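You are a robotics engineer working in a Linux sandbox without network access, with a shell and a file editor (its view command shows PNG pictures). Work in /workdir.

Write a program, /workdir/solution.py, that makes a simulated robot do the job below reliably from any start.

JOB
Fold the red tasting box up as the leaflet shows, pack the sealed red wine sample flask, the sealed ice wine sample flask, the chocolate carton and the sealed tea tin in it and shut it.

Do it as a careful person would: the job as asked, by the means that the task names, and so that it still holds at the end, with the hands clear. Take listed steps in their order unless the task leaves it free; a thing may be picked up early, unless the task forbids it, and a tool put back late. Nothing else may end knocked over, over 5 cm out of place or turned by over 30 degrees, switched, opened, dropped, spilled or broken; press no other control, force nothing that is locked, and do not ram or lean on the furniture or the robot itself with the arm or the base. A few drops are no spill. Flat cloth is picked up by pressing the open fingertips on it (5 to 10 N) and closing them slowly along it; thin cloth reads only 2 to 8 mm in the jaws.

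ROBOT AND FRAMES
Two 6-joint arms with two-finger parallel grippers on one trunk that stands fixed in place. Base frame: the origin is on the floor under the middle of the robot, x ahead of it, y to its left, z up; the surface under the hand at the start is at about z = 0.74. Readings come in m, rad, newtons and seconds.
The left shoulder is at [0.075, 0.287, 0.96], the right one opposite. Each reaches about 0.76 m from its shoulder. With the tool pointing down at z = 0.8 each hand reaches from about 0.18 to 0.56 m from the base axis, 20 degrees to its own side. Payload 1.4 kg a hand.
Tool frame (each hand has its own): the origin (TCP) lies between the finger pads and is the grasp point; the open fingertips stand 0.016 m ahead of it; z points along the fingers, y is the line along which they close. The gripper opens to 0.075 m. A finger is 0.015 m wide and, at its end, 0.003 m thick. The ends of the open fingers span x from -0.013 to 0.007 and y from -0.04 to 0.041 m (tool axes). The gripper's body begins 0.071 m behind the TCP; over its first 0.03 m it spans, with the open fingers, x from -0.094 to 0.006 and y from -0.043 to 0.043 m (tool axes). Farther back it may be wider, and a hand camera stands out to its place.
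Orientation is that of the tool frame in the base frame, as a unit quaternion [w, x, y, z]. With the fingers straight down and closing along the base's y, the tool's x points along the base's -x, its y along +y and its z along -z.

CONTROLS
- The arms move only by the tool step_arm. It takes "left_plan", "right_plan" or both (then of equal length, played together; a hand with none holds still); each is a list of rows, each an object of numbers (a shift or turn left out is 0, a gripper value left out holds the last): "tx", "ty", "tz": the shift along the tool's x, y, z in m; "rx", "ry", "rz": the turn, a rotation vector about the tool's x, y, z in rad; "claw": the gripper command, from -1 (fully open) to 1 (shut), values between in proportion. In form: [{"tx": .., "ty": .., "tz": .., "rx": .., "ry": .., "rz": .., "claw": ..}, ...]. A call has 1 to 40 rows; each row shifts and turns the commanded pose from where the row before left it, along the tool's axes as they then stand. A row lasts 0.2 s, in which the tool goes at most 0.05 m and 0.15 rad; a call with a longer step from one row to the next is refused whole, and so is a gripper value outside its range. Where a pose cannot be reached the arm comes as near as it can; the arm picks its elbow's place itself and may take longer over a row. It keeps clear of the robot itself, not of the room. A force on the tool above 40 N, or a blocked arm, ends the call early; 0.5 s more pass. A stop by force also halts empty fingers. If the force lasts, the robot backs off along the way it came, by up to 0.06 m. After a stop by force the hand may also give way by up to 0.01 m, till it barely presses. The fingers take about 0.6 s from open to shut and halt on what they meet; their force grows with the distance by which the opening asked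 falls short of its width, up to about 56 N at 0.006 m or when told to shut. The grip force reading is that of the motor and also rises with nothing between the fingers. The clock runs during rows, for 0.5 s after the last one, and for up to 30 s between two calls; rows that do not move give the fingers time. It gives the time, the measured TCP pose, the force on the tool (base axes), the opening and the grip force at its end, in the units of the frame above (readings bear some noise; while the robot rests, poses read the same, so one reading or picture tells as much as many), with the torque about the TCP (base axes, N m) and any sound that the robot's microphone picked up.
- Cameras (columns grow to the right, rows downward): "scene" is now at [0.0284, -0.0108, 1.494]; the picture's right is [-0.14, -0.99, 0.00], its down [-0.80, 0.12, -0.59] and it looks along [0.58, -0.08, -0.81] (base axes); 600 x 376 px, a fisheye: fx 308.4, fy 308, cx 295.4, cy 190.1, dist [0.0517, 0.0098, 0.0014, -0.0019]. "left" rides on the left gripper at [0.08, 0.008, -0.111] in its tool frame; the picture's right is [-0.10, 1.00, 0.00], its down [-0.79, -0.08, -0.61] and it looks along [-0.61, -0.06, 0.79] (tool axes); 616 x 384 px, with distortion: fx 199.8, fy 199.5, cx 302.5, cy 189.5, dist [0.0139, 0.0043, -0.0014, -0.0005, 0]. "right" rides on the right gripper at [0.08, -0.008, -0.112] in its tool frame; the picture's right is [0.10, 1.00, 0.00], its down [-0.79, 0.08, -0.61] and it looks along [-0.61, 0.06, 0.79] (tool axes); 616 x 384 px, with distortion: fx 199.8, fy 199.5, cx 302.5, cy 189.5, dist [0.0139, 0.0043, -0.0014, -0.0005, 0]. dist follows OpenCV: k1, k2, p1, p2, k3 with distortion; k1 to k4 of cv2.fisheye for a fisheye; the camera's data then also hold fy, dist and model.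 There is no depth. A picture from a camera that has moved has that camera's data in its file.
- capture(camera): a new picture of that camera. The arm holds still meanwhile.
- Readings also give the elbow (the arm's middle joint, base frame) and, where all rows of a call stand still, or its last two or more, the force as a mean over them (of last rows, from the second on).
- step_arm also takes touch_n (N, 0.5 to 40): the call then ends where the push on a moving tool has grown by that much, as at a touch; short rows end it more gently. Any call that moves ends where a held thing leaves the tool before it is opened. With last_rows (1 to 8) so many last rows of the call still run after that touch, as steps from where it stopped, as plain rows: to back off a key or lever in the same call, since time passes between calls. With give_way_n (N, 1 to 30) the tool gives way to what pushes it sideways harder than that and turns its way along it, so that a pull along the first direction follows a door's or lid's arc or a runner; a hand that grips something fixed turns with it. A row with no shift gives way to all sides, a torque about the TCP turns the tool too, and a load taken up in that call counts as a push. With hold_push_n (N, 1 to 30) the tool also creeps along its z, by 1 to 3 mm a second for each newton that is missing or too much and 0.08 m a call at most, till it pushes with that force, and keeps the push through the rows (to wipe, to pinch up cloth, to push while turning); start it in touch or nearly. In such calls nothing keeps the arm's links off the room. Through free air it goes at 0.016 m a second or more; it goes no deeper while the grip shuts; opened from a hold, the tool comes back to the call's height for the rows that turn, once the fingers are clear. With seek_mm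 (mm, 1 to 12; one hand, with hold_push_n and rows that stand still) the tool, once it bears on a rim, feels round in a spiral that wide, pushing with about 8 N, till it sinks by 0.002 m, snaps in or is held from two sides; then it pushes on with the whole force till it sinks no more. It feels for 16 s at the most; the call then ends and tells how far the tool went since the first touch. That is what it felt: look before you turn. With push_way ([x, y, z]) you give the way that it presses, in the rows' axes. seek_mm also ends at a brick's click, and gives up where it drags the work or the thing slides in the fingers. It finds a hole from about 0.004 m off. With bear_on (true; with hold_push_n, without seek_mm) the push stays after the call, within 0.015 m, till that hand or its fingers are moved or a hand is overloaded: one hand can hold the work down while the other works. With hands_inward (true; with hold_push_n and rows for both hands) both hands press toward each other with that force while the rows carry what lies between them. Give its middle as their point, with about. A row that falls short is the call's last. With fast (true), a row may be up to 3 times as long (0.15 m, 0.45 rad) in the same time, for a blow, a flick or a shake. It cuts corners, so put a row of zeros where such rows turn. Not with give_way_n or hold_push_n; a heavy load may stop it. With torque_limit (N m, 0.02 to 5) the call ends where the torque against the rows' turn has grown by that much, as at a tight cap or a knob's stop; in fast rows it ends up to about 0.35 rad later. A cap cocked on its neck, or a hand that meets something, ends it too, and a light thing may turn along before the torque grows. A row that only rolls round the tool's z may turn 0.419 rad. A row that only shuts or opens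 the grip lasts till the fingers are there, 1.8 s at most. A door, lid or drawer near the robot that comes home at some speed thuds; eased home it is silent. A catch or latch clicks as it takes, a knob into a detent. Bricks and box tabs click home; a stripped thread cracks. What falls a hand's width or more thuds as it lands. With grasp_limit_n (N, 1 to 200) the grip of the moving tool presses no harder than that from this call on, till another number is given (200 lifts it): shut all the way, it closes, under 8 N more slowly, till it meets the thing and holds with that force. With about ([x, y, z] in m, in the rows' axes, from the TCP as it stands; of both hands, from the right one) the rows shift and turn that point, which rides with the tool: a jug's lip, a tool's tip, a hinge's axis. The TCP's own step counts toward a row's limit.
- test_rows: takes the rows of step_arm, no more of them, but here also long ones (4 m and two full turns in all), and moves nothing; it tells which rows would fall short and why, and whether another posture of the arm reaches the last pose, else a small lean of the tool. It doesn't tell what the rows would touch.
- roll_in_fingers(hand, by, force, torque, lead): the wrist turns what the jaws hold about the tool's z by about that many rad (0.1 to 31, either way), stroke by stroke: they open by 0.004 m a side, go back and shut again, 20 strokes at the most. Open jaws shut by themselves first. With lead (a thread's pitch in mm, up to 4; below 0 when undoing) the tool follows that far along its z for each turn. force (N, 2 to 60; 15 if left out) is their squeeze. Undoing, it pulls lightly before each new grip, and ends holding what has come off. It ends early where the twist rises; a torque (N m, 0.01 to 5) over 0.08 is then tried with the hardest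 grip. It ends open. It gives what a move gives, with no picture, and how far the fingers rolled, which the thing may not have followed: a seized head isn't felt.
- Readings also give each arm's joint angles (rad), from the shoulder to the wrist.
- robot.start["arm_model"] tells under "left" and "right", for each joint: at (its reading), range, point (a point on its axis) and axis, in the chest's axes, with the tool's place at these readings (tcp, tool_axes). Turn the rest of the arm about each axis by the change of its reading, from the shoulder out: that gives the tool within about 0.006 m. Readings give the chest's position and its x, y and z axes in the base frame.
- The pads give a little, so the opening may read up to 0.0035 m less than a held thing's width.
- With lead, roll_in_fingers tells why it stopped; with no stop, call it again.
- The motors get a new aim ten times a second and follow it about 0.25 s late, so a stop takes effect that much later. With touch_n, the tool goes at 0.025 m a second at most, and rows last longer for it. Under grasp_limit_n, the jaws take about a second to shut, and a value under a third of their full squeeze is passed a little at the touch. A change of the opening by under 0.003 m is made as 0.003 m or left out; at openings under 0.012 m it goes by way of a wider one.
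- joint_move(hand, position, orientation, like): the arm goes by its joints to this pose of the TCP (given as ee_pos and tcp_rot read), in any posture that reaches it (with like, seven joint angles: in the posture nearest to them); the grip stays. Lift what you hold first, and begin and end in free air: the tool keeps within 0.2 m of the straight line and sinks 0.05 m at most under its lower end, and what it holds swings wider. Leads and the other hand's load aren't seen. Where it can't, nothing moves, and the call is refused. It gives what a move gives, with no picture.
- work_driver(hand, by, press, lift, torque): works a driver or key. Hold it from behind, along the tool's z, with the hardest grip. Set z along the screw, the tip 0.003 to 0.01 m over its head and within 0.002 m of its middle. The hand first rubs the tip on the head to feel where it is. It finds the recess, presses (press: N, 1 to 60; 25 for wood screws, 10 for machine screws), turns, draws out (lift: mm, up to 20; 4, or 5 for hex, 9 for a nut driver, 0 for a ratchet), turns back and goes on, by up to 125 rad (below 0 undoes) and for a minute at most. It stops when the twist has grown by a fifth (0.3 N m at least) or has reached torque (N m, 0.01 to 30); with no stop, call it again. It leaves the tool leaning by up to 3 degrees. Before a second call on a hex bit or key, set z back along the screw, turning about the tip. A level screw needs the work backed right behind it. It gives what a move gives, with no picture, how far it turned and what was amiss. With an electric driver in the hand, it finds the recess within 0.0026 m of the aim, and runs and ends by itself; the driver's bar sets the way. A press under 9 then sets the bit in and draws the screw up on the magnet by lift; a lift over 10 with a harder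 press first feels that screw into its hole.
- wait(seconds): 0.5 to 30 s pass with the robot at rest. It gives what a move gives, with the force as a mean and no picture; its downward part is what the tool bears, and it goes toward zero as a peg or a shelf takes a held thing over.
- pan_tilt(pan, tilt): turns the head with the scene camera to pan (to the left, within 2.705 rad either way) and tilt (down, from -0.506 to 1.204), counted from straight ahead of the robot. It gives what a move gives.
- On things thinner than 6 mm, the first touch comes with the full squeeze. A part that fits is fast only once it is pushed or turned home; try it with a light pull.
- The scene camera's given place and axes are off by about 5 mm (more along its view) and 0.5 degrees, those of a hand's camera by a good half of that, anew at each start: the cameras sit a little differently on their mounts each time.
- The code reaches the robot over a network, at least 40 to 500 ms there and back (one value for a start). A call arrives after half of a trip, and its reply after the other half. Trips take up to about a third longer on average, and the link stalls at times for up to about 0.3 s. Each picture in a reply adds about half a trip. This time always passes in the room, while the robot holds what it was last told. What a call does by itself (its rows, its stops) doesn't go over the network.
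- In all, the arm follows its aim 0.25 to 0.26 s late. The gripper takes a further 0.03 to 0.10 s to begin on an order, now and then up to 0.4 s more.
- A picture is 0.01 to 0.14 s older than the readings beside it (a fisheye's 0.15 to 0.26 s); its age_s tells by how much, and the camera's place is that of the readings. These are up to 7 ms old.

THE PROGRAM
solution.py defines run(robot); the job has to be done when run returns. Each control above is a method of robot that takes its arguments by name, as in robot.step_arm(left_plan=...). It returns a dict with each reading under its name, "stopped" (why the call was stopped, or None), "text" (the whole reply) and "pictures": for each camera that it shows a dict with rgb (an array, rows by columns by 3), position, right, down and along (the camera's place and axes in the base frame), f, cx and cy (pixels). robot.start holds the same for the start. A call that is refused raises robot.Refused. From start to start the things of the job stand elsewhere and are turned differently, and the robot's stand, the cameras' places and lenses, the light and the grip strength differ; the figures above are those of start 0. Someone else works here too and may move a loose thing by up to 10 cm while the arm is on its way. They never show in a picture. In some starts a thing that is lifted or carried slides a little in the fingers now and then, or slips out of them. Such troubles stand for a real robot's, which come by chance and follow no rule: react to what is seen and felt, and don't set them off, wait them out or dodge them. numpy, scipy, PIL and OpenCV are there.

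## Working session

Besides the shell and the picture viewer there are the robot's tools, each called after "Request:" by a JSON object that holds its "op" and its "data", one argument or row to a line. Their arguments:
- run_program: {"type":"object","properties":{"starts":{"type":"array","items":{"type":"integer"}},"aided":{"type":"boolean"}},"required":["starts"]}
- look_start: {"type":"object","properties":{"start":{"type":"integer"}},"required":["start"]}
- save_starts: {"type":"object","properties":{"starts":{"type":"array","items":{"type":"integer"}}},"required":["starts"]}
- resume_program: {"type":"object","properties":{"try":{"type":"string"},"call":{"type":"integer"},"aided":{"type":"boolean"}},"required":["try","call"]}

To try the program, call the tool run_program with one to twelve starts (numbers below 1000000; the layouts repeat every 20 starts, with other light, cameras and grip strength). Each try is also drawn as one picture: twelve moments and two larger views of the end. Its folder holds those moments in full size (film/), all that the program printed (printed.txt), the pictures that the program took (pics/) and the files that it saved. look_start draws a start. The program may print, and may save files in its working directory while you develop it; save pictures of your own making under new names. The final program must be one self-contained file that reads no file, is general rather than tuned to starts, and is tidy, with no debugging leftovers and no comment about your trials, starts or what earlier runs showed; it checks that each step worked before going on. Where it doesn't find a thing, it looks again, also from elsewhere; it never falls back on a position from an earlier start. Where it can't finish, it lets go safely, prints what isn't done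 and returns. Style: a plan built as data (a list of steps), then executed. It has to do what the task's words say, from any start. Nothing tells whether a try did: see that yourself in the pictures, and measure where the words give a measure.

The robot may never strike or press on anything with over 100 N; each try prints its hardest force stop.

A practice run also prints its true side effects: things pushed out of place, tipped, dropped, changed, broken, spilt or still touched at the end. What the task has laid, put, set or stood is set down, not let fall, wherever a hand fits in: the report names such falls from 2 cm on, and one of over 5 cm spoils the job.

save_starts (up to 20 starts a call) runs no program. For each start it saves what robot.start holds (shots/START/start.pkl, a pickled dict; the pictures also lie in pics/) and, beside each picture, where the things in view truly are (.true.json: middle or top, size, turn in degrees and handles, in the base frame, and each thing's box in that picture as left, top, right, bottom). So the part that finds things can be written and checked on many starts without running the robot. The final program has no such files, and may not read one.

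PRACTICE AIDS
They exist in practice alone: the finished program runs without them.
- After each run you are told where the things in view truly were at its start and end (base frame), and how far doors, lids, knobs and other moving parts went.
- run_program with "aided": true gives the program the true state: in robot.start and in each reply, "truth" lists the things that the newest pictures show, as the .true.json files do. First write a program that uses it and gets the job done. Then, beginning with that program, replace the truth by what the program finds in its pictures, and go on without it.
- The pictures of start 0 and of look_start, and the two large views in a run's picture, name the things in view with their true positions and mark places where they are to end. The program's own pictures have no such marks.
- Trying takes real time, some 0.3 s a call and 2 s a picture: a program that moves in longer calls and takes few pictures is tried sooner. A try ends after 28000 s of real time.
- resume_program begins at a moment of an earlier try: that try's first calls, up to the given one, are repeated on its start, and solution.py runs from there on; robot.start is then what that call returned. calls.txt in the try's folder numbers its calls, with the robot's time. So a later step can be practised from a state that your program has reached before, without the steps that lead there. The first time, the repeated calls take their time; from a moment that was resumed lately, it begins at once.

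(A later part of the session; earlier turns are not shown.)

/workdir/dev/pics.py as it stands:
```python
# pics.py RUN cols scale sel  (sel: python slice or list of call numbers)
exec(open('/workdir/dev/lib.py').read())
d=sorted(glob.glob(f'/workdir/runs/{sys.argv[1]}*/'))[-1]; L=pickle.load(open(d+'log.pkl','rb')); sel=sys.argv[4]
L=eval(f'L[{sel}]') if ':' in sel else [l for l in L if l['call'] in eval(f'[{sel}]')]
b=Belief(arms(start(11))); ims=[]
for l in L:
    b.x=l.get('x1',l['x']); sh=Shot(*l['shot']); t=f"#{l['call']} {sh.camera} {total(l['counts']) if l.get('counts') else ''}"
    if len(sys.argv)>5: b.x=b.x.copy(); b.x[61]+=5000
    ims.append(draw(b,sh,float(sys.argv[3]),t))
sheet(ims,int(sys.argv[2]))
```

Request:
{"op": "run_program", "data": {
  "starts": [8,4,0,13],
  "aided": true
}}

```text
start 8: the program ran to its end; ended at 408 s after 229 calls; force stops 0; side effects: none; picture: runs/037_start8/film.png
truly, at the start (base frame, m): red tasting box middle [0.406, 0.012, 0.741], turned -95.0 degrees; sealed red wine sample flask middle [0.348, 0.291, 0.75], turned -89.0 degrees; red tasting box inside top [0.408, 0.012, 0.742], turned -95.0 degrees; sealed ice wine sample flask middle [0.5, 0.269, 0.75], turned -99.0 degrees; chocolate carton middle [0.305, -0.2, 0.75], turned 175.0 degrees; sealed tea tin middle [0.508, -0.208, 0.751], turned 47.0 degrees; red tasting box left front ear middle [0.327, 0.152, 0.741], turned to -0.0 degrees (shut 90.0, open 0.0); red tasting box right front ear middle [0.303, -0.11, 0.741], turned to -0.0 degrees (shut 90.0, open 0.0); red tasting box wall top middle [0.288, 0.023, 0.741], turned to -0.0 degrees (shut 90.0, open 0.0); red tasting box front wall middle [0.316, 0.021, 0.741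], turned to -0.0 degrees (shut 90.0, open 0.0); red tasting box left side middle [0.419, 0.144, 0.741], turned to 0.0 degrees (shut 90.0, open 0.0); red tasting box inner wall middle [0.26, 0.026, 0.741], turned to -0.0 degrees (shut 90.0, open 0.0); red tasting box right side middle [0.394, -0.119, 0.741], turned to 0.0 degrees (shut 90.0, open 0.0); red tasting box left back ear middle [0.508, 0.135, 0.741], turned to 0.0 degrees (shut 90.0, open 0.0); red tasting box back wall middle [0.497, 0.004, 0.741], turned to -0.0 degrees (shut 90.0, open 0.0); red tasting box right back ear middle [0.484, -0.127, 0.741], turned to 0.0 degrees (shut 90.0, open 0.0)
truly, at the end (base frame, m): red tasting box middle [0.396, 0.026, 0.741], turned -90.0 degrees; sealed red wine sample flask middle [0.348, 0.291, 0.75], turned -89.0 degrees; red tasting box inside top [0.398, 0.026, 0.742], turned -90.0 degrees; sealed ice wine sample flask middle [0.5, 0.269, 0.75], turned -99.0 degrees; chocolate carton middle [0.302, -0.26, 0.75], turned 177.0 degrees; sealed tea tin middle [0.508, -0.208, 0.751], turned 47.0 degrees; red tasting box inner wall middle [0.29, 0.027, 0.779], turned to 49.8 degrees (shut 90.0, open 0.0); red tasting box front wall middle [0.306, 0.027, 0.747], turned to 12.3 degrees (shut 90.0, open 0.0); red tasting box left front ear middle [0.317, 0.116, 0.771], turned to 53.0 degrees (shut 90.0, open 0.0); red tasting box right front ear middle [0.331, -0.053, 0.77], turned to 85.7 degrees (shut 90.0, open 0.0); red tasting box left side middle [0.397, 0.138, 0.767], turned to 77.7 degrees (shut 90.0, open 0.0); red tasting box left back ear middle [0.462, 0.11, 0.772], turned to 83.3 degrees (shut 90.0, open 0.0); red tasting box right side middle [0.395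, -0.083, 0.767], turned to 82.5 degrees (shut 90.0, open 0.0); red tasting box right back ear middle [0.46, -0.056, 0.77], turned to 85.6 degrees (shut 90.0, open 0.0); red tasting box back wall middle [0.487, 0.026, 0.741], turned to -0.0 degrees (shut 90.0, open 0.0); red tasting box lid middle [0.574, 0.025, 0.741], turned to 0.0 degrees (shut 90.0, open 0.0)
truly, parts that move: red tasting box left front ear turns from 90 (shut) to 0 (open) degrees: -0 at the start, -6.2 to 89.6 on the way, 53 at the end; red tasting box right front ear turns from 90 (shut) to 0 (open) degrees: -0 at the start, -4.1 to 146.6 on the way, 85.7 at the end; red tasting box wall top turns from 90 (shut) to 0 (open) degrees: -0 at the start, -0 to 99.9 on the way, 54.4 at the end; red tasting box front wall turns from 90 (shut) to 0 (open) degrees: -0 at the start, -0.1 to 89.3 on the way, 12.3 at the end; red tasting box left side turns from 90 (shut) to 0 (open) degrees: 0 at the start, 0 to 140.7 on the way, 77.7 at the end; red tasting box inner wall turns from 90 (shut) to 0 (open) degrees: -0 at the start, -0 to 95.7 on the way, 49.8 at the end; red tasting box right side turns from 90 (shut) to 0 (open) degrees: 0 at the start, 0 to 139.6 on the way, 82.5 at the end; red tasting box left back ear turns from 90 (shut) to 0 (open) degrees: 0 at the start, -6.2 to 143.5 on the way, 83.3 at the end

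start 4: the program ran to its end; ended at 103 s after 77 calls; force stops 0; side effects: none; picture: runs/037_start4/film.png
truly, at the start (base frame, m): red tasting box middle [0.413, 0.011, 0.741], turned -126.0 degrees; sealed red wine sample flask middle [0.3, 0.221, 0.75], turned -103.0 degrees; red tasting box inside top [0.413, 0.01, 0.742], turned -126.0 degrees; sealed ice wine sample flask middle [0.526, 0.22, 0.75], turned 100.0 degrees; chocolate carton middle [0.332, -0.235, 0.75], turned 172.0 degrees; sealed tea tin middle [0.466, -0.278, 0.751], turned 133.0 degrees; red tasting box right back ear middle [0.408, -0.148, 0.741], turned to 0.0 degrees (shut 90.0, open 0.0); red tasting box right side middle [0.335, -0.096, 0.741], turned to 0.0 degrees (shut 90.0, open 0.0); red tasting box right lid wing middle [0.487, -0.194, 0.741], turned to 0.0 degrees (shut 90.0, open 0.0); red tasting box inner wall middle [0.294, 0.098, 0.741], turned to -0.0 degrees (shut 90.0, open 0.0); red tasting box right front ear middle [0.261, -0.041, 0.741], turned to -0.0 degrees (shut 90.0, open 0.0); red tasting box wall top middle [0.316, 0.081, 0.741], turned to -0.0 degrees (shut 90.0, open 0.0); red tasting box back wall middle [0.486, -0.042, 0.741], turned to -0.0 degrees (shut 90.0, open 0.0); red tasting box front wall middle [0.339, 0.065, 0.741], turned to -0.0 degrees (shut 90.0, open 0.0); red tasting box lid middle [0.556, -0.094, 0.741], turned to -0.0 degrees (shut 90.0, open 0.0); red tasting box left front ear middle [0.416, 0.171, 0.741], turned to -0.0 degrees (shut 90.0, open 0.0)
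truly, at the end (base frame, m): red tasting box middle [0.383, 0.0, 0.741], turned -97.0 degrees; sealed red wine sample flask middle [0.3, 0.221, 0.75], turned -103.0 degrees; red tasting box inside top [0.384, 0.0, 0.742], turned -97.0 degrees; sealed ice wine sample flask middle [0.526, 0.22, 0.75], turned 100.0 degrees; chocolate carton middle [0.332, -0.235, 0.75], turned 172.0 degrees; sealed tea tin middle [0.466, -0.278, 0.751], turned 133.0 degrees; red tasting box right side middle [0.367, -0.131, 0.741], turned to 0.0 degrees (shut 90.0, open 0.0); red tasting box left side middle [0.398, 0.132, 0.741], turned to 0.0 degrees (shut 90.0, open 0.0); red tasting box left front ear middle [0.307, 0.142, 0.741], turned to 0.0 degrees (shut 90.0, open 0.0); red tasting box right back ear middle [0.457, -0.141, 0.741], turned to 0.0 degrees (shut 90.0, open 0.0); red tasting box right front ear middle [0.277, -0.12, 0.741], turned to 0.0 degrees (shut 90.0, open 0.0); red tasting box left back ear middle [0.487, 0.121, 0.741], turned to 0.0 degrees (shut 90.0, open 0.0); red tasting box front wall middle [0.293, 0.011, 0.741], turned to 0.0 degrees (shut 90.0, open 0.0); red tasting box back wall middle [0.473, -0.01, 0.741], turned to 0.0 degrees (shut 90.0, open 0.0); red tasting box wall top middle [0.265, 0.014, 0.741], turned to 0.0 degrees (shut 90.0, open 0.0); red tasting box inner wall middle [0.237, 0.018, 0.741], turned to 0.0 degrees (shut 90.0, open 0.0)
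truly, parts that move: red tasting box right back ear turns from 90 (shut) to 0 (open) degrees: 0 at the start, 0 to 0 on the way, 0 at the end; red tasting box right side turns from 90 (shut) to 0 (open) degrees: 0 at the start, 0 to 0 on the way, 0 at the end; red tasting box right lid wing turns from 90 (shut) to 0 (open) degrees: 0 at the start, 0 to 0 on the way, 0 at the end; red tasting box inner wall turns from 90 (shut) to 0 (open) degrees: -0 at the start, -0 to -0 on the way, 0 at the end; red tasting box right front ear turns from 90 (shut) to 0 (open) degrees: -0 at the start, -0 to -0 on the way, 0 at the end; red tasting box wall top turns from 90 (shut) to 0 (open) degrees: -0 at the start, -0 to -0 on the way, 0 at the end; red tasting box back wall turns from 90 (shut) to 0 (open) degrees: -0 at the start, -0 to -0 on the way, 0 at the end; red tasting box front wall turns from 90 (shut) to 0 (open) degrees: -0 at the start, -0 to -0 on the way, 0 at the end

start 0: the program ran to its end; ended at 296 s after 170 calls; force stops 0; side effects: none; picture: runs/037_start0/film.png
truly, at the start (base frame, m): red tasting box middle [0.298, -0.033, 0.741], turned -76.0 degrees; sealed red wine sample flask middle [0.347, 0.212, 0.75], turned -92.0 degrees; red tasting box inside top [0.299, -0.033, 0.742], turned -76.0 degrees; sealed ice wine sample flask middle [0.459, 0.225, 0.75], turned -176.0 degrees; chocolate carton middle [0.3, -0.279, 0.75], turned -158.0 degrees; sealed tea tin middle [0.535, -0.22, 0.751], turned 14.0 degrees; red tasting box right front ear middle [0.24, -0.183, 0.741], turned to -0.0 degrees (shut 90.0, open 0.0); red tasting box right side middle [0.329, -0.162, 0.741], turned to 0.0 degrees (shut 90.0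, open 0.0); red tasting box left side middle [0.267, 0.095, 0.741], turned to 0.0 degrees (shut 90.0, open 0.0); red tasting box left front ear middle [0.178, 0.073, 0.741], turned to -0.0 degrees (shut 90.0, open 0.0); red tasting box right back ear middle [0.416, -0.14, 0.741], turned to 0.0 degrees (shut 90.0, open 0.0); red tasting box front wall middle [0.209, -0.055, 0.741], turned to -0.0 degrees (shut 90.0, open 0.0); red tasting box left back ear middle [0.354, 0.116, 0.741], turned to 0.0 degrees (shut 90.0, open 0.0); red tasting box wall top middle [0.182, -0.061, 0.741], turned to -0.0 degrees (shut 90.0, open 0.0); red tasting box inner wall middle [0.155, -0.068, 0.741], turned to -0.0 degrees (shut 90.0, open 0.0); red tasting box back wall middle [0.386, -0.012, 0.741], turned to -0.0 degrees (shut 90.0, open 0.0)
truly, at the end (base frame, m): red tasting box middle [0.346, -0.067, 0.741], turned -81.0 degrees; sealed red wine sample flask middle [0.347, 0.212, 0.75], turned -92.0 degrees; red tasting box inside top [0.347, -0.067, 0.742], turned -81.0 degrees; sealed ice wine sample flask middle [0.459, 0.225, 0.75], turned -176.0 degrees; chocolate carton middle [0.307, -0.341, 0.75], turned -159.0 degrees; sealed tea tin middle [0.508, -0.299, 0.751], turned 18.0 degrees; red tasting box right front ear middle [0.275, -0.195, 0.765], turned to -0.8 degrees (shut 90.0, open 0.0); red tasting box right side middle [0.365, -0.18, 0.766], turned to 71.2 degrees (shut 90.0, open 0.0); red tasting box right back ear middle [0.454, -0.165, 0.765], turned to 0.0 degrees (shut 90.0, open 0.0); red tasting box front wall middle [0.257, -0.082, 0.741], turned to 0.6 degrees (shut 90.0, open 0.0); red tasting box wall top middle [0.229, -0.086, 0.742], turned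 to 0.0 degrees (shut 90.0, open 0.0); red tasting box inner wall middle [0.201, -0.091, 0.742], turned to 0.0 degrees (shut 90.0, open 0.0); red tasting box right lid wing middle [0.545, -0.158, 0.741], turned to 0.3 degrees (shut 90.0, open 0.0); red tasting box left side middle [0.328, 0.041, 0.767], turned to 82.5 degrees (shut 90.0, open 0.0)
truly, parts that move: red tasting box right front ear turns from 90 (shut) to 0 (open) degrees: -0 at the start, -5.5 to -0 on the way, -0.8 at the end; red tasting box right side turns from 90 (shut) to 0 (open) degrees: 0 at the start, 0 to 140.3 on the way, 71.2 at the end; red tasting box left side turns from 90 (shut) to 0 (open) degrees: 0 at the start, 0 to 140.4 on the way, 82.5 at the end; red tasting box left front ear turns from 90 (shut) to 0 (open) degrees: -0 at the start, -5.7 to 61.8 on the way, 29.8 at the end; red tasting box right back ear turns from 90 (shut) to 0 (open) degrees: 0 at the start, -5.4 to 0 on the way, 0 at the end; red tasting box front wall turns from 90 (shut) to 0 (open) degrees: -0 at the start, -0 to 0.6 on the way, 0.6 at the end; red tasting box left back ear turns from 90 (shut) to 0 (open) degrees: 0 at the start, -5.6 to 148.7 on the way, 86.8 at the end; red tasting box wall top turns from 90 (shut) to 0 (open) degrees: -0 at the start, -0 to -0 on the way, 0 at the end

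start 13: the program ran to its end; ended at 98 s after 74 calls; force stops 0; side effects: none; picture: runs/037_start13/film.png
truly, at the start (base frame, m): red tasting box middle [0.441, -0.067, 0.741], turned -57.0 degrees; sealed red wine sample flask middle [0.291, 0.151, 0.75], turned -84.0 degrees; red tasting box inside top [0.442, -0.066, 0.742], turned -57.0 degrees; sealed ice wine sample flask middle [0.463, 0.182, 0.75], turned -120.0 degrees; chocolate carton middle [0.388, -0.386, 0.75], turned -143.0 degrees; sealed tea tin middle [0.483, -0.329, 0.751], turned 63.0 degrees; red tasting box left side middle [0.37, 0.044, 0.741], turned to 0.0 degrees (shut 90.0, open 0.0); red tasting box left front ear middle [0.293, -0.005, 0.741], turned to -0.0 degrees (shut 90.0, open 0.0); red tasting box left back ear middle [0.446, 0.093, 0.741], turned to 0.0 degrees (shut 90.0, open 0.0); red tasting box inner wall middle [0.318, -0.146, 0.741], turned to -0.0 degrees (shut 90.0, open 0.0); red tasting box left lid wing middle [0.528, 0.134, 0.741], turned to 0.0 degrees (shut 90.0, open 0.0); red tasting box front wall middle [0.365, -0.116, 0.741], turned to -0.0 degrees (shut 90.0, open 0.0); red tasting box wall top middle [0.341, -0.131, 0.741], turned to -0.0 degrees (shut 90.0, open 0.0); red tasting box right front ear middle [0.436, -0.227, 0.741], turned to -0.0 degrees (shut 90.0, open 0.0); red tasting box back wall middle [0.518, -0.018, 0.741], turned to -0.0 degrees (shut 90.0, open 0.0); red tasting box lid middle [0.591, 0.029, 0.741], turned to -0.0 degrees (shut 90.0, open 0.0)
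truly, at the end (base frame, m): red tasting box middle [0.372, -0.054, 0.741], turned -87.0 degrees; sealed red wine sample flask middle [0.291, 0.151, 0.75], turned -84.0 degrees; red tasting box inside top [0.373, -0.054, 0.742], turned -87.0 degrees; sealed ice wine sample flask middle [0.463, 0.182, 0.75], turned -120.0 degrees; chocolate carton middle [0.388, -0.386, 0.75], turned -143.0 degrees; sealed tea tin middle [0.483, -0.329, 0.751], turned 63.0 degrees; red tasting box right side middle [0.38, -0.186, 0.741], turned to 0.0 degrees (shut 90.0, open 0.0); red tasting box left side middle [0.364, 0.078, 0.741], turned to 0.0 degrees (shut 90.0, open 0.0); red tasting box right front ear middle [0.289, -0.191, 0.741], turned to 0.0 degrees (shut 90.0, open 0.0); red tasting box left back ear middle [0.454, 0.083, 0.741], turned to 0.0 degrees (shut 90.0, open 0.0); red tasting box left front ear middle [0.273, 0.072, 0.741], turned to 0.0 degrees (shut 90.0, open 0.0); red tasting box right back ear middle [0.47, -0.18, 0.741], turned to 0.0 degrees (shut 90.0, open 0.0); red tasting box front wall middle [0.282, -0.06, 0.741], turned to 0.0 degrees (shut 90.0, open 0.0); red tasting box back wall middle [0.463, -0.049, 0.741], turned to 0.0 degrees (shut 90.0, open 0.0); red tasting box wall top middle [0.253, -0.061, 0.741], turned to -0.0 degrees (shut 90.0, open 0.0); red tasting box inner wall middle [0.225, -0.063, 0.741], turned to -0.0 degrees (shut 90.0, open 0.0)
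truly, parts that move: red tasting box left side turns from 90 (shut) to 0 (open) degrees: 0 at the start, 0 to 0 on the way, 0 at the end; red tasting box left front ear turns from 90 (shut) to 0 (open) degrees: -0 at the start, -0 to -0 on the way, 0 at the end; red tasting box left back ear turns from 90 (shut) to 0 (open) degrees: 0 at the start, 0 to 0 on the way, 0 at the end; red tasting box inner wall turns from 90 (shut) to 0 (open) degrees: -0 at the start, -0 to -0 on the way, -0 at the end; red tasting box left lid wing turns from 90 (shut) to 0 (open) degrees: 0 at the start, 0 to 0 on the way, 0 at the end; red tasting box front wall turns from 90 (shut) to 0 (open) degrees: -0 at the start, -0 to -0 on the way, 0 at the end; red tasting box wall top turns from 90 (shut) to 0 (open) degrees: -0 at the start, -0 to -0 on the way, -0 at the end; red tasting box right front ear turns from 90 (shut) to 0 (open) degrees: -0 at the start, -0 to -0 on the way, 0 at the end
```

```bash
cd /workdir; for s in 4 13; do echo --$s; grep -v -E "sight|pick_up|carry " runs/037_start$s/out.txt | cut -c1-150 | head -24; done
```

```text
--4
== #0 find the flat box 
== #31 choose where to fold it 
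course [406.  14. -36.] [390.   7. -18.] [375.   0.   0.] cost 0.0 gaps [ 2. 24.  9. 21. 37.] 108
== #33 slide the flat box into place 
slide (0, -10, 0) 20
#37 slide l 2,93,3 e 2,-2,1 F 0,0,7 w0 r -1,-95,5 e -1,0,3 F 1,0,8 w0 |  B413,11,741,-36,0
#38 slide l -24,78,4 e 12,3,1 F 4,-1,4 w0 r 17,-106,5 e -3,-1,0 F 0,2,6 w0 |  B405,7,741,-30,0
#39 slide l -56,53,4 e 15,6,1 F 3,-1,5 w0 r 31,-111,5 e -7,-5,0 F -2,1,4 w0 |  B396,3,741,-24,0
#40 slide l -62,50,4 e 9,4,1 F 3,-1,4 w0 r 35,-108,6 e -3,-2,1 F -2,0,5 w0 |  B394,4,741,-23,0
#41 slide l -64,49,3 e 7,3,1 F 3,0,8 w0 r 37,-106,6 e -1,-1,1 F -1,0,4 w0 |  B394,4,741,-22,0
#42 slide l -69,47,3 e 2,1,0 F 3,-1,6 w0 r 36,-106,6 e -2,-1,1 F -2,0,4 w0 |  B393,5,741,-21,0
#43 slide l -74,48,74 e -1,0,-6 F 0,1,-2 w0 r 36,-108,76 e -4,-3,-4 F 0,1,-1 w0 |  B393,5,741,-21,0
#44 look left FAILED
#45 look right FAILED
#46 look scene FAILED
#46 MISHAP the box is not where it was
#47 let_go l -3,98,78 e -2,2,-7 F 0,0,-1 w14 |  B393,5,741,-21,0
#48 let_go r -9,-96,80 e -4,-1,-5 F 0,1,-1 w14 |  B393,5,741,-21,0
== #50 slide the flat box into place 1
slide (0, -10, 0) 20
#54 slide l 0,95,4 e 0,0,2 F 3,-1,6 w0 r -1,-94,5 e -1,1,3 F 0,1,8 w0 |  B393,5,741,-21,0
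#55 slide l -34,79,4 e 7,2,0 F 3,0,5 w0 r 17,-102,5 e -9,-3,0 F -3,1,6 w0 |  B389,1,741,-15,0
#56 slide l -37,79,4 e 4,1,0 F 4,-2,6 w0 r 19,-101,5 e -6,-2,0 F -5,-2,6 w0 |  B389,1,741,-15,0
#57 slide l -43,78,3 e -2,0,0 F 2,0,6 w0 r 26,-99,6 e 1,0,1 F 1,3,5 w0 |  B388,2,741,-13,0
--13
== #0 find the flat box 
== #28 choose where to fold it 
course [449. -64.  34.] [412. -57.  17.] [375. -50.   0.] cost 0.5 gaps [ 4. 14. 29. 35. 28.] 96
== #30 slide the flat box into place 
slide (0, -10, 0) 20
#34 slide l 0,95,3 e 0,0,2 F -1,0,7 w0 r -2,-94,5 e -2,1,3 F -5,-1,8 w0 |  B441,-67,741,33,0
#35 slide l -1,116,3 e -2,-2,0 F 1,-2,6 w0 r -45,-69,6 e 10,-5,1 F 5,0,7 w0 |  B418,-62,741,25,0
#36 slide l -2,133,3 e -2,1,0 F 1,-2,4 w0 r -93,-34,5 e 14,-8,1 F 5,2,4 w0 |  B391,-57,741,15,0
#37 slide l -1,132,3 e 0,0,0 F -2,0,4 w0 r -97,-32,5 e 10,-6,0 F 4,0,7 w0 |  B389,-57,741,14,0
#38 slide l -2,132,3 e -1,0,0 F 0,-1,6 w0 r -101,-29,5 e 6,-3,1 F 4,1,5 w0 |  B388,-57,741,14,0
#39 slide l -1,132,3 e 0,0,0 F -1,0,4 w0 r -106,-27,5 e 1,-1,1 F 4,0,6 w0 |  B386,-58,741,12,0
#40 slide l -2,134,75 e -1,2,-5 F 2,-3,0 w0 r -110,-26,74 e -5,1,-6 F 0,1,0 w0 |  B385,-58,741,12,0
#42 [slid] t=59 est  B391,-55,13 | true  B385,-58,741,12,0
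== #42 slide the flat box into place 1
slide (0, -10, 0) 20
#46 slide l 0,96,3 e 0,1,1 F -2,3,5 w0 r 0,-96,5 e 0,-1,3 F -2,-1,7 w0 |  B385,-58,741,12,0
#47 slide l 5,103,3 e -2,1,0 F -2,0,4 w0 r -19,-87,5 e 16,-3,1 F 5,0,3 w0 |  B380,-55,741,9,0
#48 slide l 5,102,3 e -2,0,0 F -3,1,4 w0 r -24,-87,5 e 11,-3,0 F 3,0,6 w0 |  B379,-55,741,8,0
#49 slide l 6,103,3 e -1,0,0 F 0,-2,6 w0 r -26,-87,5 e 9,-2,1 F 3,1,5 w0 |  B378,-55,741,8,0
#50 slide l 5,102,3 e -2,-1,0 F -2,1,6 w0 r -29,-86,5 e 6,-2,0 F 4,0,7 w0 |  B377,-55,741,7,0
#51 slide l 6,103,74 e -1,1,-6 F 0,-1,0 w0 r -39,-87,74 e -4,-3,-6 F 2,1,-1 w0 |  B377,-55,741,7,0
#53 [slid] t=72 est  B382,-52,8 | true  B377,-55,741,7,0
== #53 slide the flat box into place 2
slide (0, -10, 0) 20
```

```bash
cd /workdir; for s in 8 0; do echo --$s; grep -E "==|\[|MISHAP|measure|FAILED|File|ear " runs/037_start$s/out.txt | grep -v -E "sight|^hold|fold_ear" | cut -c1-250; done
```

```text
--8
== #0 find the flat box 
== #31 choose where to fold it 
course [404.  13.  -5.] [389.   6.  -3.] [375.   0.   0.] cost 0.0 gaps [83. 84. 84. 88. 94.] 87
== #33 set the chocolate carton aside 
== #51 slide the flat box into place 
#62 [slid] t=76 est  B384,3,-2 | true  B386,3,741,-2,0
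== #62 slide the flat box into place 1
#70 [slid] t=85 est  B380,2,-1 | true  B383,2,741,-1,0
== #70 fold the left side up 
#78 [prise] t=98 est LS=20 B379,3,-1 | true LS=21 B383,2,741,-1,0
measure left side 83 85 -13
#84 [side] t=111 est LS=83 B380,2,-1 | true LS=82 B383,2,741,-1,0
== #84 fold the right side up 
#93 [prise] t=127 est LS=83 RS=21 B378,-2,-1 | true LS=82 RS=21 B381,-1,741,-1,0
measure right side 83 80 0
#99 [side] t=140 est LS=83 RS=83 B378,-1,-2 | true LS=82 RS=82 B381,-1,741,-1,0
== #99 fold the left back ear in 
left back ear (0, 0) 144.04729869691909
measure left back ear 85 80 0
#109 [left back ear] t=165 est LBE=85 LS=83 RS=82 B374,3,-1 | true LBE=84 LS=83 RS=82 B376,2,741,-1,0
== #109 fold the left front ear in 
left front ear (0, 16) 89.9070519670707
measure left front ear 46 75 17
#118 [left front ear] t=182 est LBE=77 LFE=74 LS=83 RS=82 B374,0,1 | true LBE=84 LFE=43 LS=75 B377,-1,741,1,0
== #118 fold the right back ear in 
right back ear (0, 0) 147.00323254855846
measure right back ear 87 85 7
#129 [right back ear] t=208 est LBE=80 LFE=74 LS=83 RBE=87 RS=82 B374,-1,1 | true LBE=84 LS=75 RBE=86 RS=81 B376,-2,741,1,0
== #129 fold the right front ear in 
right front ear (0, 8) 86.98350296801803
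measure right front ear 43 35 0
#139 [right front ear] t=227 est LBE=80 LFE=74 LS=83 RBE=87 RFE=43 RS=82 B373,-1,1 | true LBE=84 LS=75 RFE=43 RS=82 B375,-1,741,1,0
== #139 fold the right front ear in 1
right front ear (180, 0) 147.93809491030888
measure right front ear 87 90 4
#149 [right front ear] t=256 est LBE=80 LFE=74 LS=83 RBE=87 RFE=87 RS=82 B371,0,0 | true LBE=84 RBE=86 RFE=86 RS=82 B374,0,741,1,0
== #149 fold the front wall up 
#152 look right FAILED
[7.3, 30.4]
measure front wall 26 25 0
#160 [front wall] t=283 est FW=26 LBE=80 LFE=73 LS=83 RBE=87 RFE=87 RS=82 B375,8,1 | true FW=26 LBE=84 LFE=63 LS=78 RBE=86 RFE=84 RS=82 B377,8,741,1,0
== #160 fold the front wall up 1
[12.5, 14.2]
measure front wall 33 35 -4
#171 [front wall] t=306 est FW=33 LBE=80 LFE=72 LS=83 RBE=87 RFE=87 RS=82 B378,12,1 | true FW=32 LBE=84 LFE=68 LS=78 RBE=86 RFE=84 RS=82 B380,11,741,1,0
== #171 roll the inner wall over the ears 
#177 !! [('stopped in row 5 (left hand)', 'the held thing left the tool; the commanded pose is now the measured one')]
#177 MISHAP a move was cut short (stopped in row 5 (left hand): the held thing left the tool; the commanded pose is now the measured one)
#178 !! [('stopped in row 1 (left hand)', 'the held thing left the tool; the commanded pose is now the measured one')]
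#178 MISHAP a move was cut short (stopped in row 1 (left hand): the held thing left the tool; the commanded pose is now the measured one)
== #182 roll the inner wall over the ears 2
#185 look left FAILED
#193 look left FAILED
#194 look right FAILED
#194 [rolled] t=357 est FW=90 IW=90 LBE=80 LFE=90 LS=90 RBE=87 RFE=90 RS=90 WT=90 B376,30,0 | true FW=13 IW=50 LBE=83 LFE=54 LS=78 RBE=86 RFE=86 RS=82 WT=54 B396,26,741,0,0
== #194 press the tabs home 
#196 look left FAILED
== #203 press the tabs home 1
#205 look left FAILED
== #211 press the tabs home 2
#213 look left FAILED
== #220 press the tabs home 3
#222 look left FAILED
#229 File "solution.py", line 1688, in run / File "solution.py", line 1695, in main / File "solution.py", line 1629, in carry_out <run_path>.Failed: 4 tries did not do it
--0
== #0 find the flat box 
== #31 choose where to fold it 
course [296. -34.  13.] [320. -49.   7.] [345. -65.   0.] cost 2.3 gaps [16. 35. 60. 67. 83.] 12
== #33 set the chocolate carton aside 
== #50 set the tea tin aside 
== #69 slide the flat box into place 
#81 [slid] t=109 est  B334,-57,5 | true  B337,-56,741,6,0
== #81 slide the flat box into place 1
#92 [slid] t=122 est  B343,-64,2 | true  B343,-63,741,3,0
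== #92 fold the left side up 
#101 [prise] t=136 est LS=21 B341,-62,3 | true LS=20 B344,-62,741,3,0
measure left side 83 75 22
#107 [side] t=150 est LS=82 B342,-63,2 | true LS=82 B344,-62,741,3,0
== #107 fold the right side up 
#116 [prise] t=168 est LS=82 RS=12 B341,-66,2 | true LS=82 RS=12 B343,-65,741,3,0
measure right side 82 85 -5
#122 [side] t=182 est LS=82 RS=82 B341,-66,2 | true LS=82 RS=82 B343,-66,741,3,0
== #122 fold the left back ear in 
left back ear (0, 0) 149.88942542384487
measure left back ear 87 85 1
#132 [left back ear] t=207 est LBE=87 LS=83 RS=82 B337,-65,3 | true LBE=87 LS=83 RS=82 B338,-64,741,4,0
== #132 fold the left front ear in 
left front ear (0, 16) 71.79910714091713
measure left front ear 35 5 11
#142 [left front ear] t=225 est LBE=87 LFE=5 LS=83 RS=82 B347,-75,10 | true LBE=87 LFE=25 LS=70 B347,-69,741,10,0
== #142 fold the left front ear in 1
left front ear (0, 16) 62.0
#145 look left FAILED
measure left front ear 29 70 12
#153 [left front ear] t=245 est LBE=87 LFE=70 LS=83 RS=82 B347,-71,10 | true LFE=30 LS=82 B347,-67,741,9,0
== #153 fold the left front ear in 2
left front ear (180, 0) 148.0
measure left front ear 67 30 9
#163 [left front ear] t=273 est LBE=87 LFE=30 LS=83 RS=81 B346,-69,9 | true LBE=87 LFE=30 LS=82 B346,-67,741,9,0
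== #163 fold the left front ear in 3
left front ear (180, -24) 129.35124280893396
#166 MISHAP the left hand cannot reach [-98.  90.  39.]
#170 File "solution.py", line 1688, in run / File "solution.py", line 1695, in main / File "solution.py", line 1629, in carry_out <run_path>.Failed: 4 tries did not do it
```

```bash
cd /workdir; python3 dev/pics.py 037_start8 3 1 116,117,118,137,138,139; grep -A9 "#109 fold the left front" runs/037_start8/out.txt | cut -c1-170
```

```text
== #109 fold the left front ear in 
left front ear (0, 16) 89.9070519670707
hold [190. -50.   2.] [-0.77  0.28 -0.57] [ 0.54 -0.2  -0.82] 56
#113 fold_ear l -104,111,26 e 0,2,0 F -1,1,1 w23 | LS=83 B375,2,741,-1,0
#114 fold_ear l -65,64,36 e -3,-4,4 F 2,-1,2 w1 | LFE=86 LS=75 B377,-1,741,1,0
#115 fold_ear l -95,82,61 e -4,-2,-4 F 0,0,-1 w20 | LFE=43 LS=75 B377,-1,741,1,0
measure left front ear 46 75 17
#118 [left front ear] t=182 est LBE=77 LFE=74 LS=83 RS=82 B374,0,1 | true LBE=84 LFE=43 LS=75 B377,-1,741,1,0
== #118 fold the right back ear in 
right back ear (0, 0) 147.00323254855846
```

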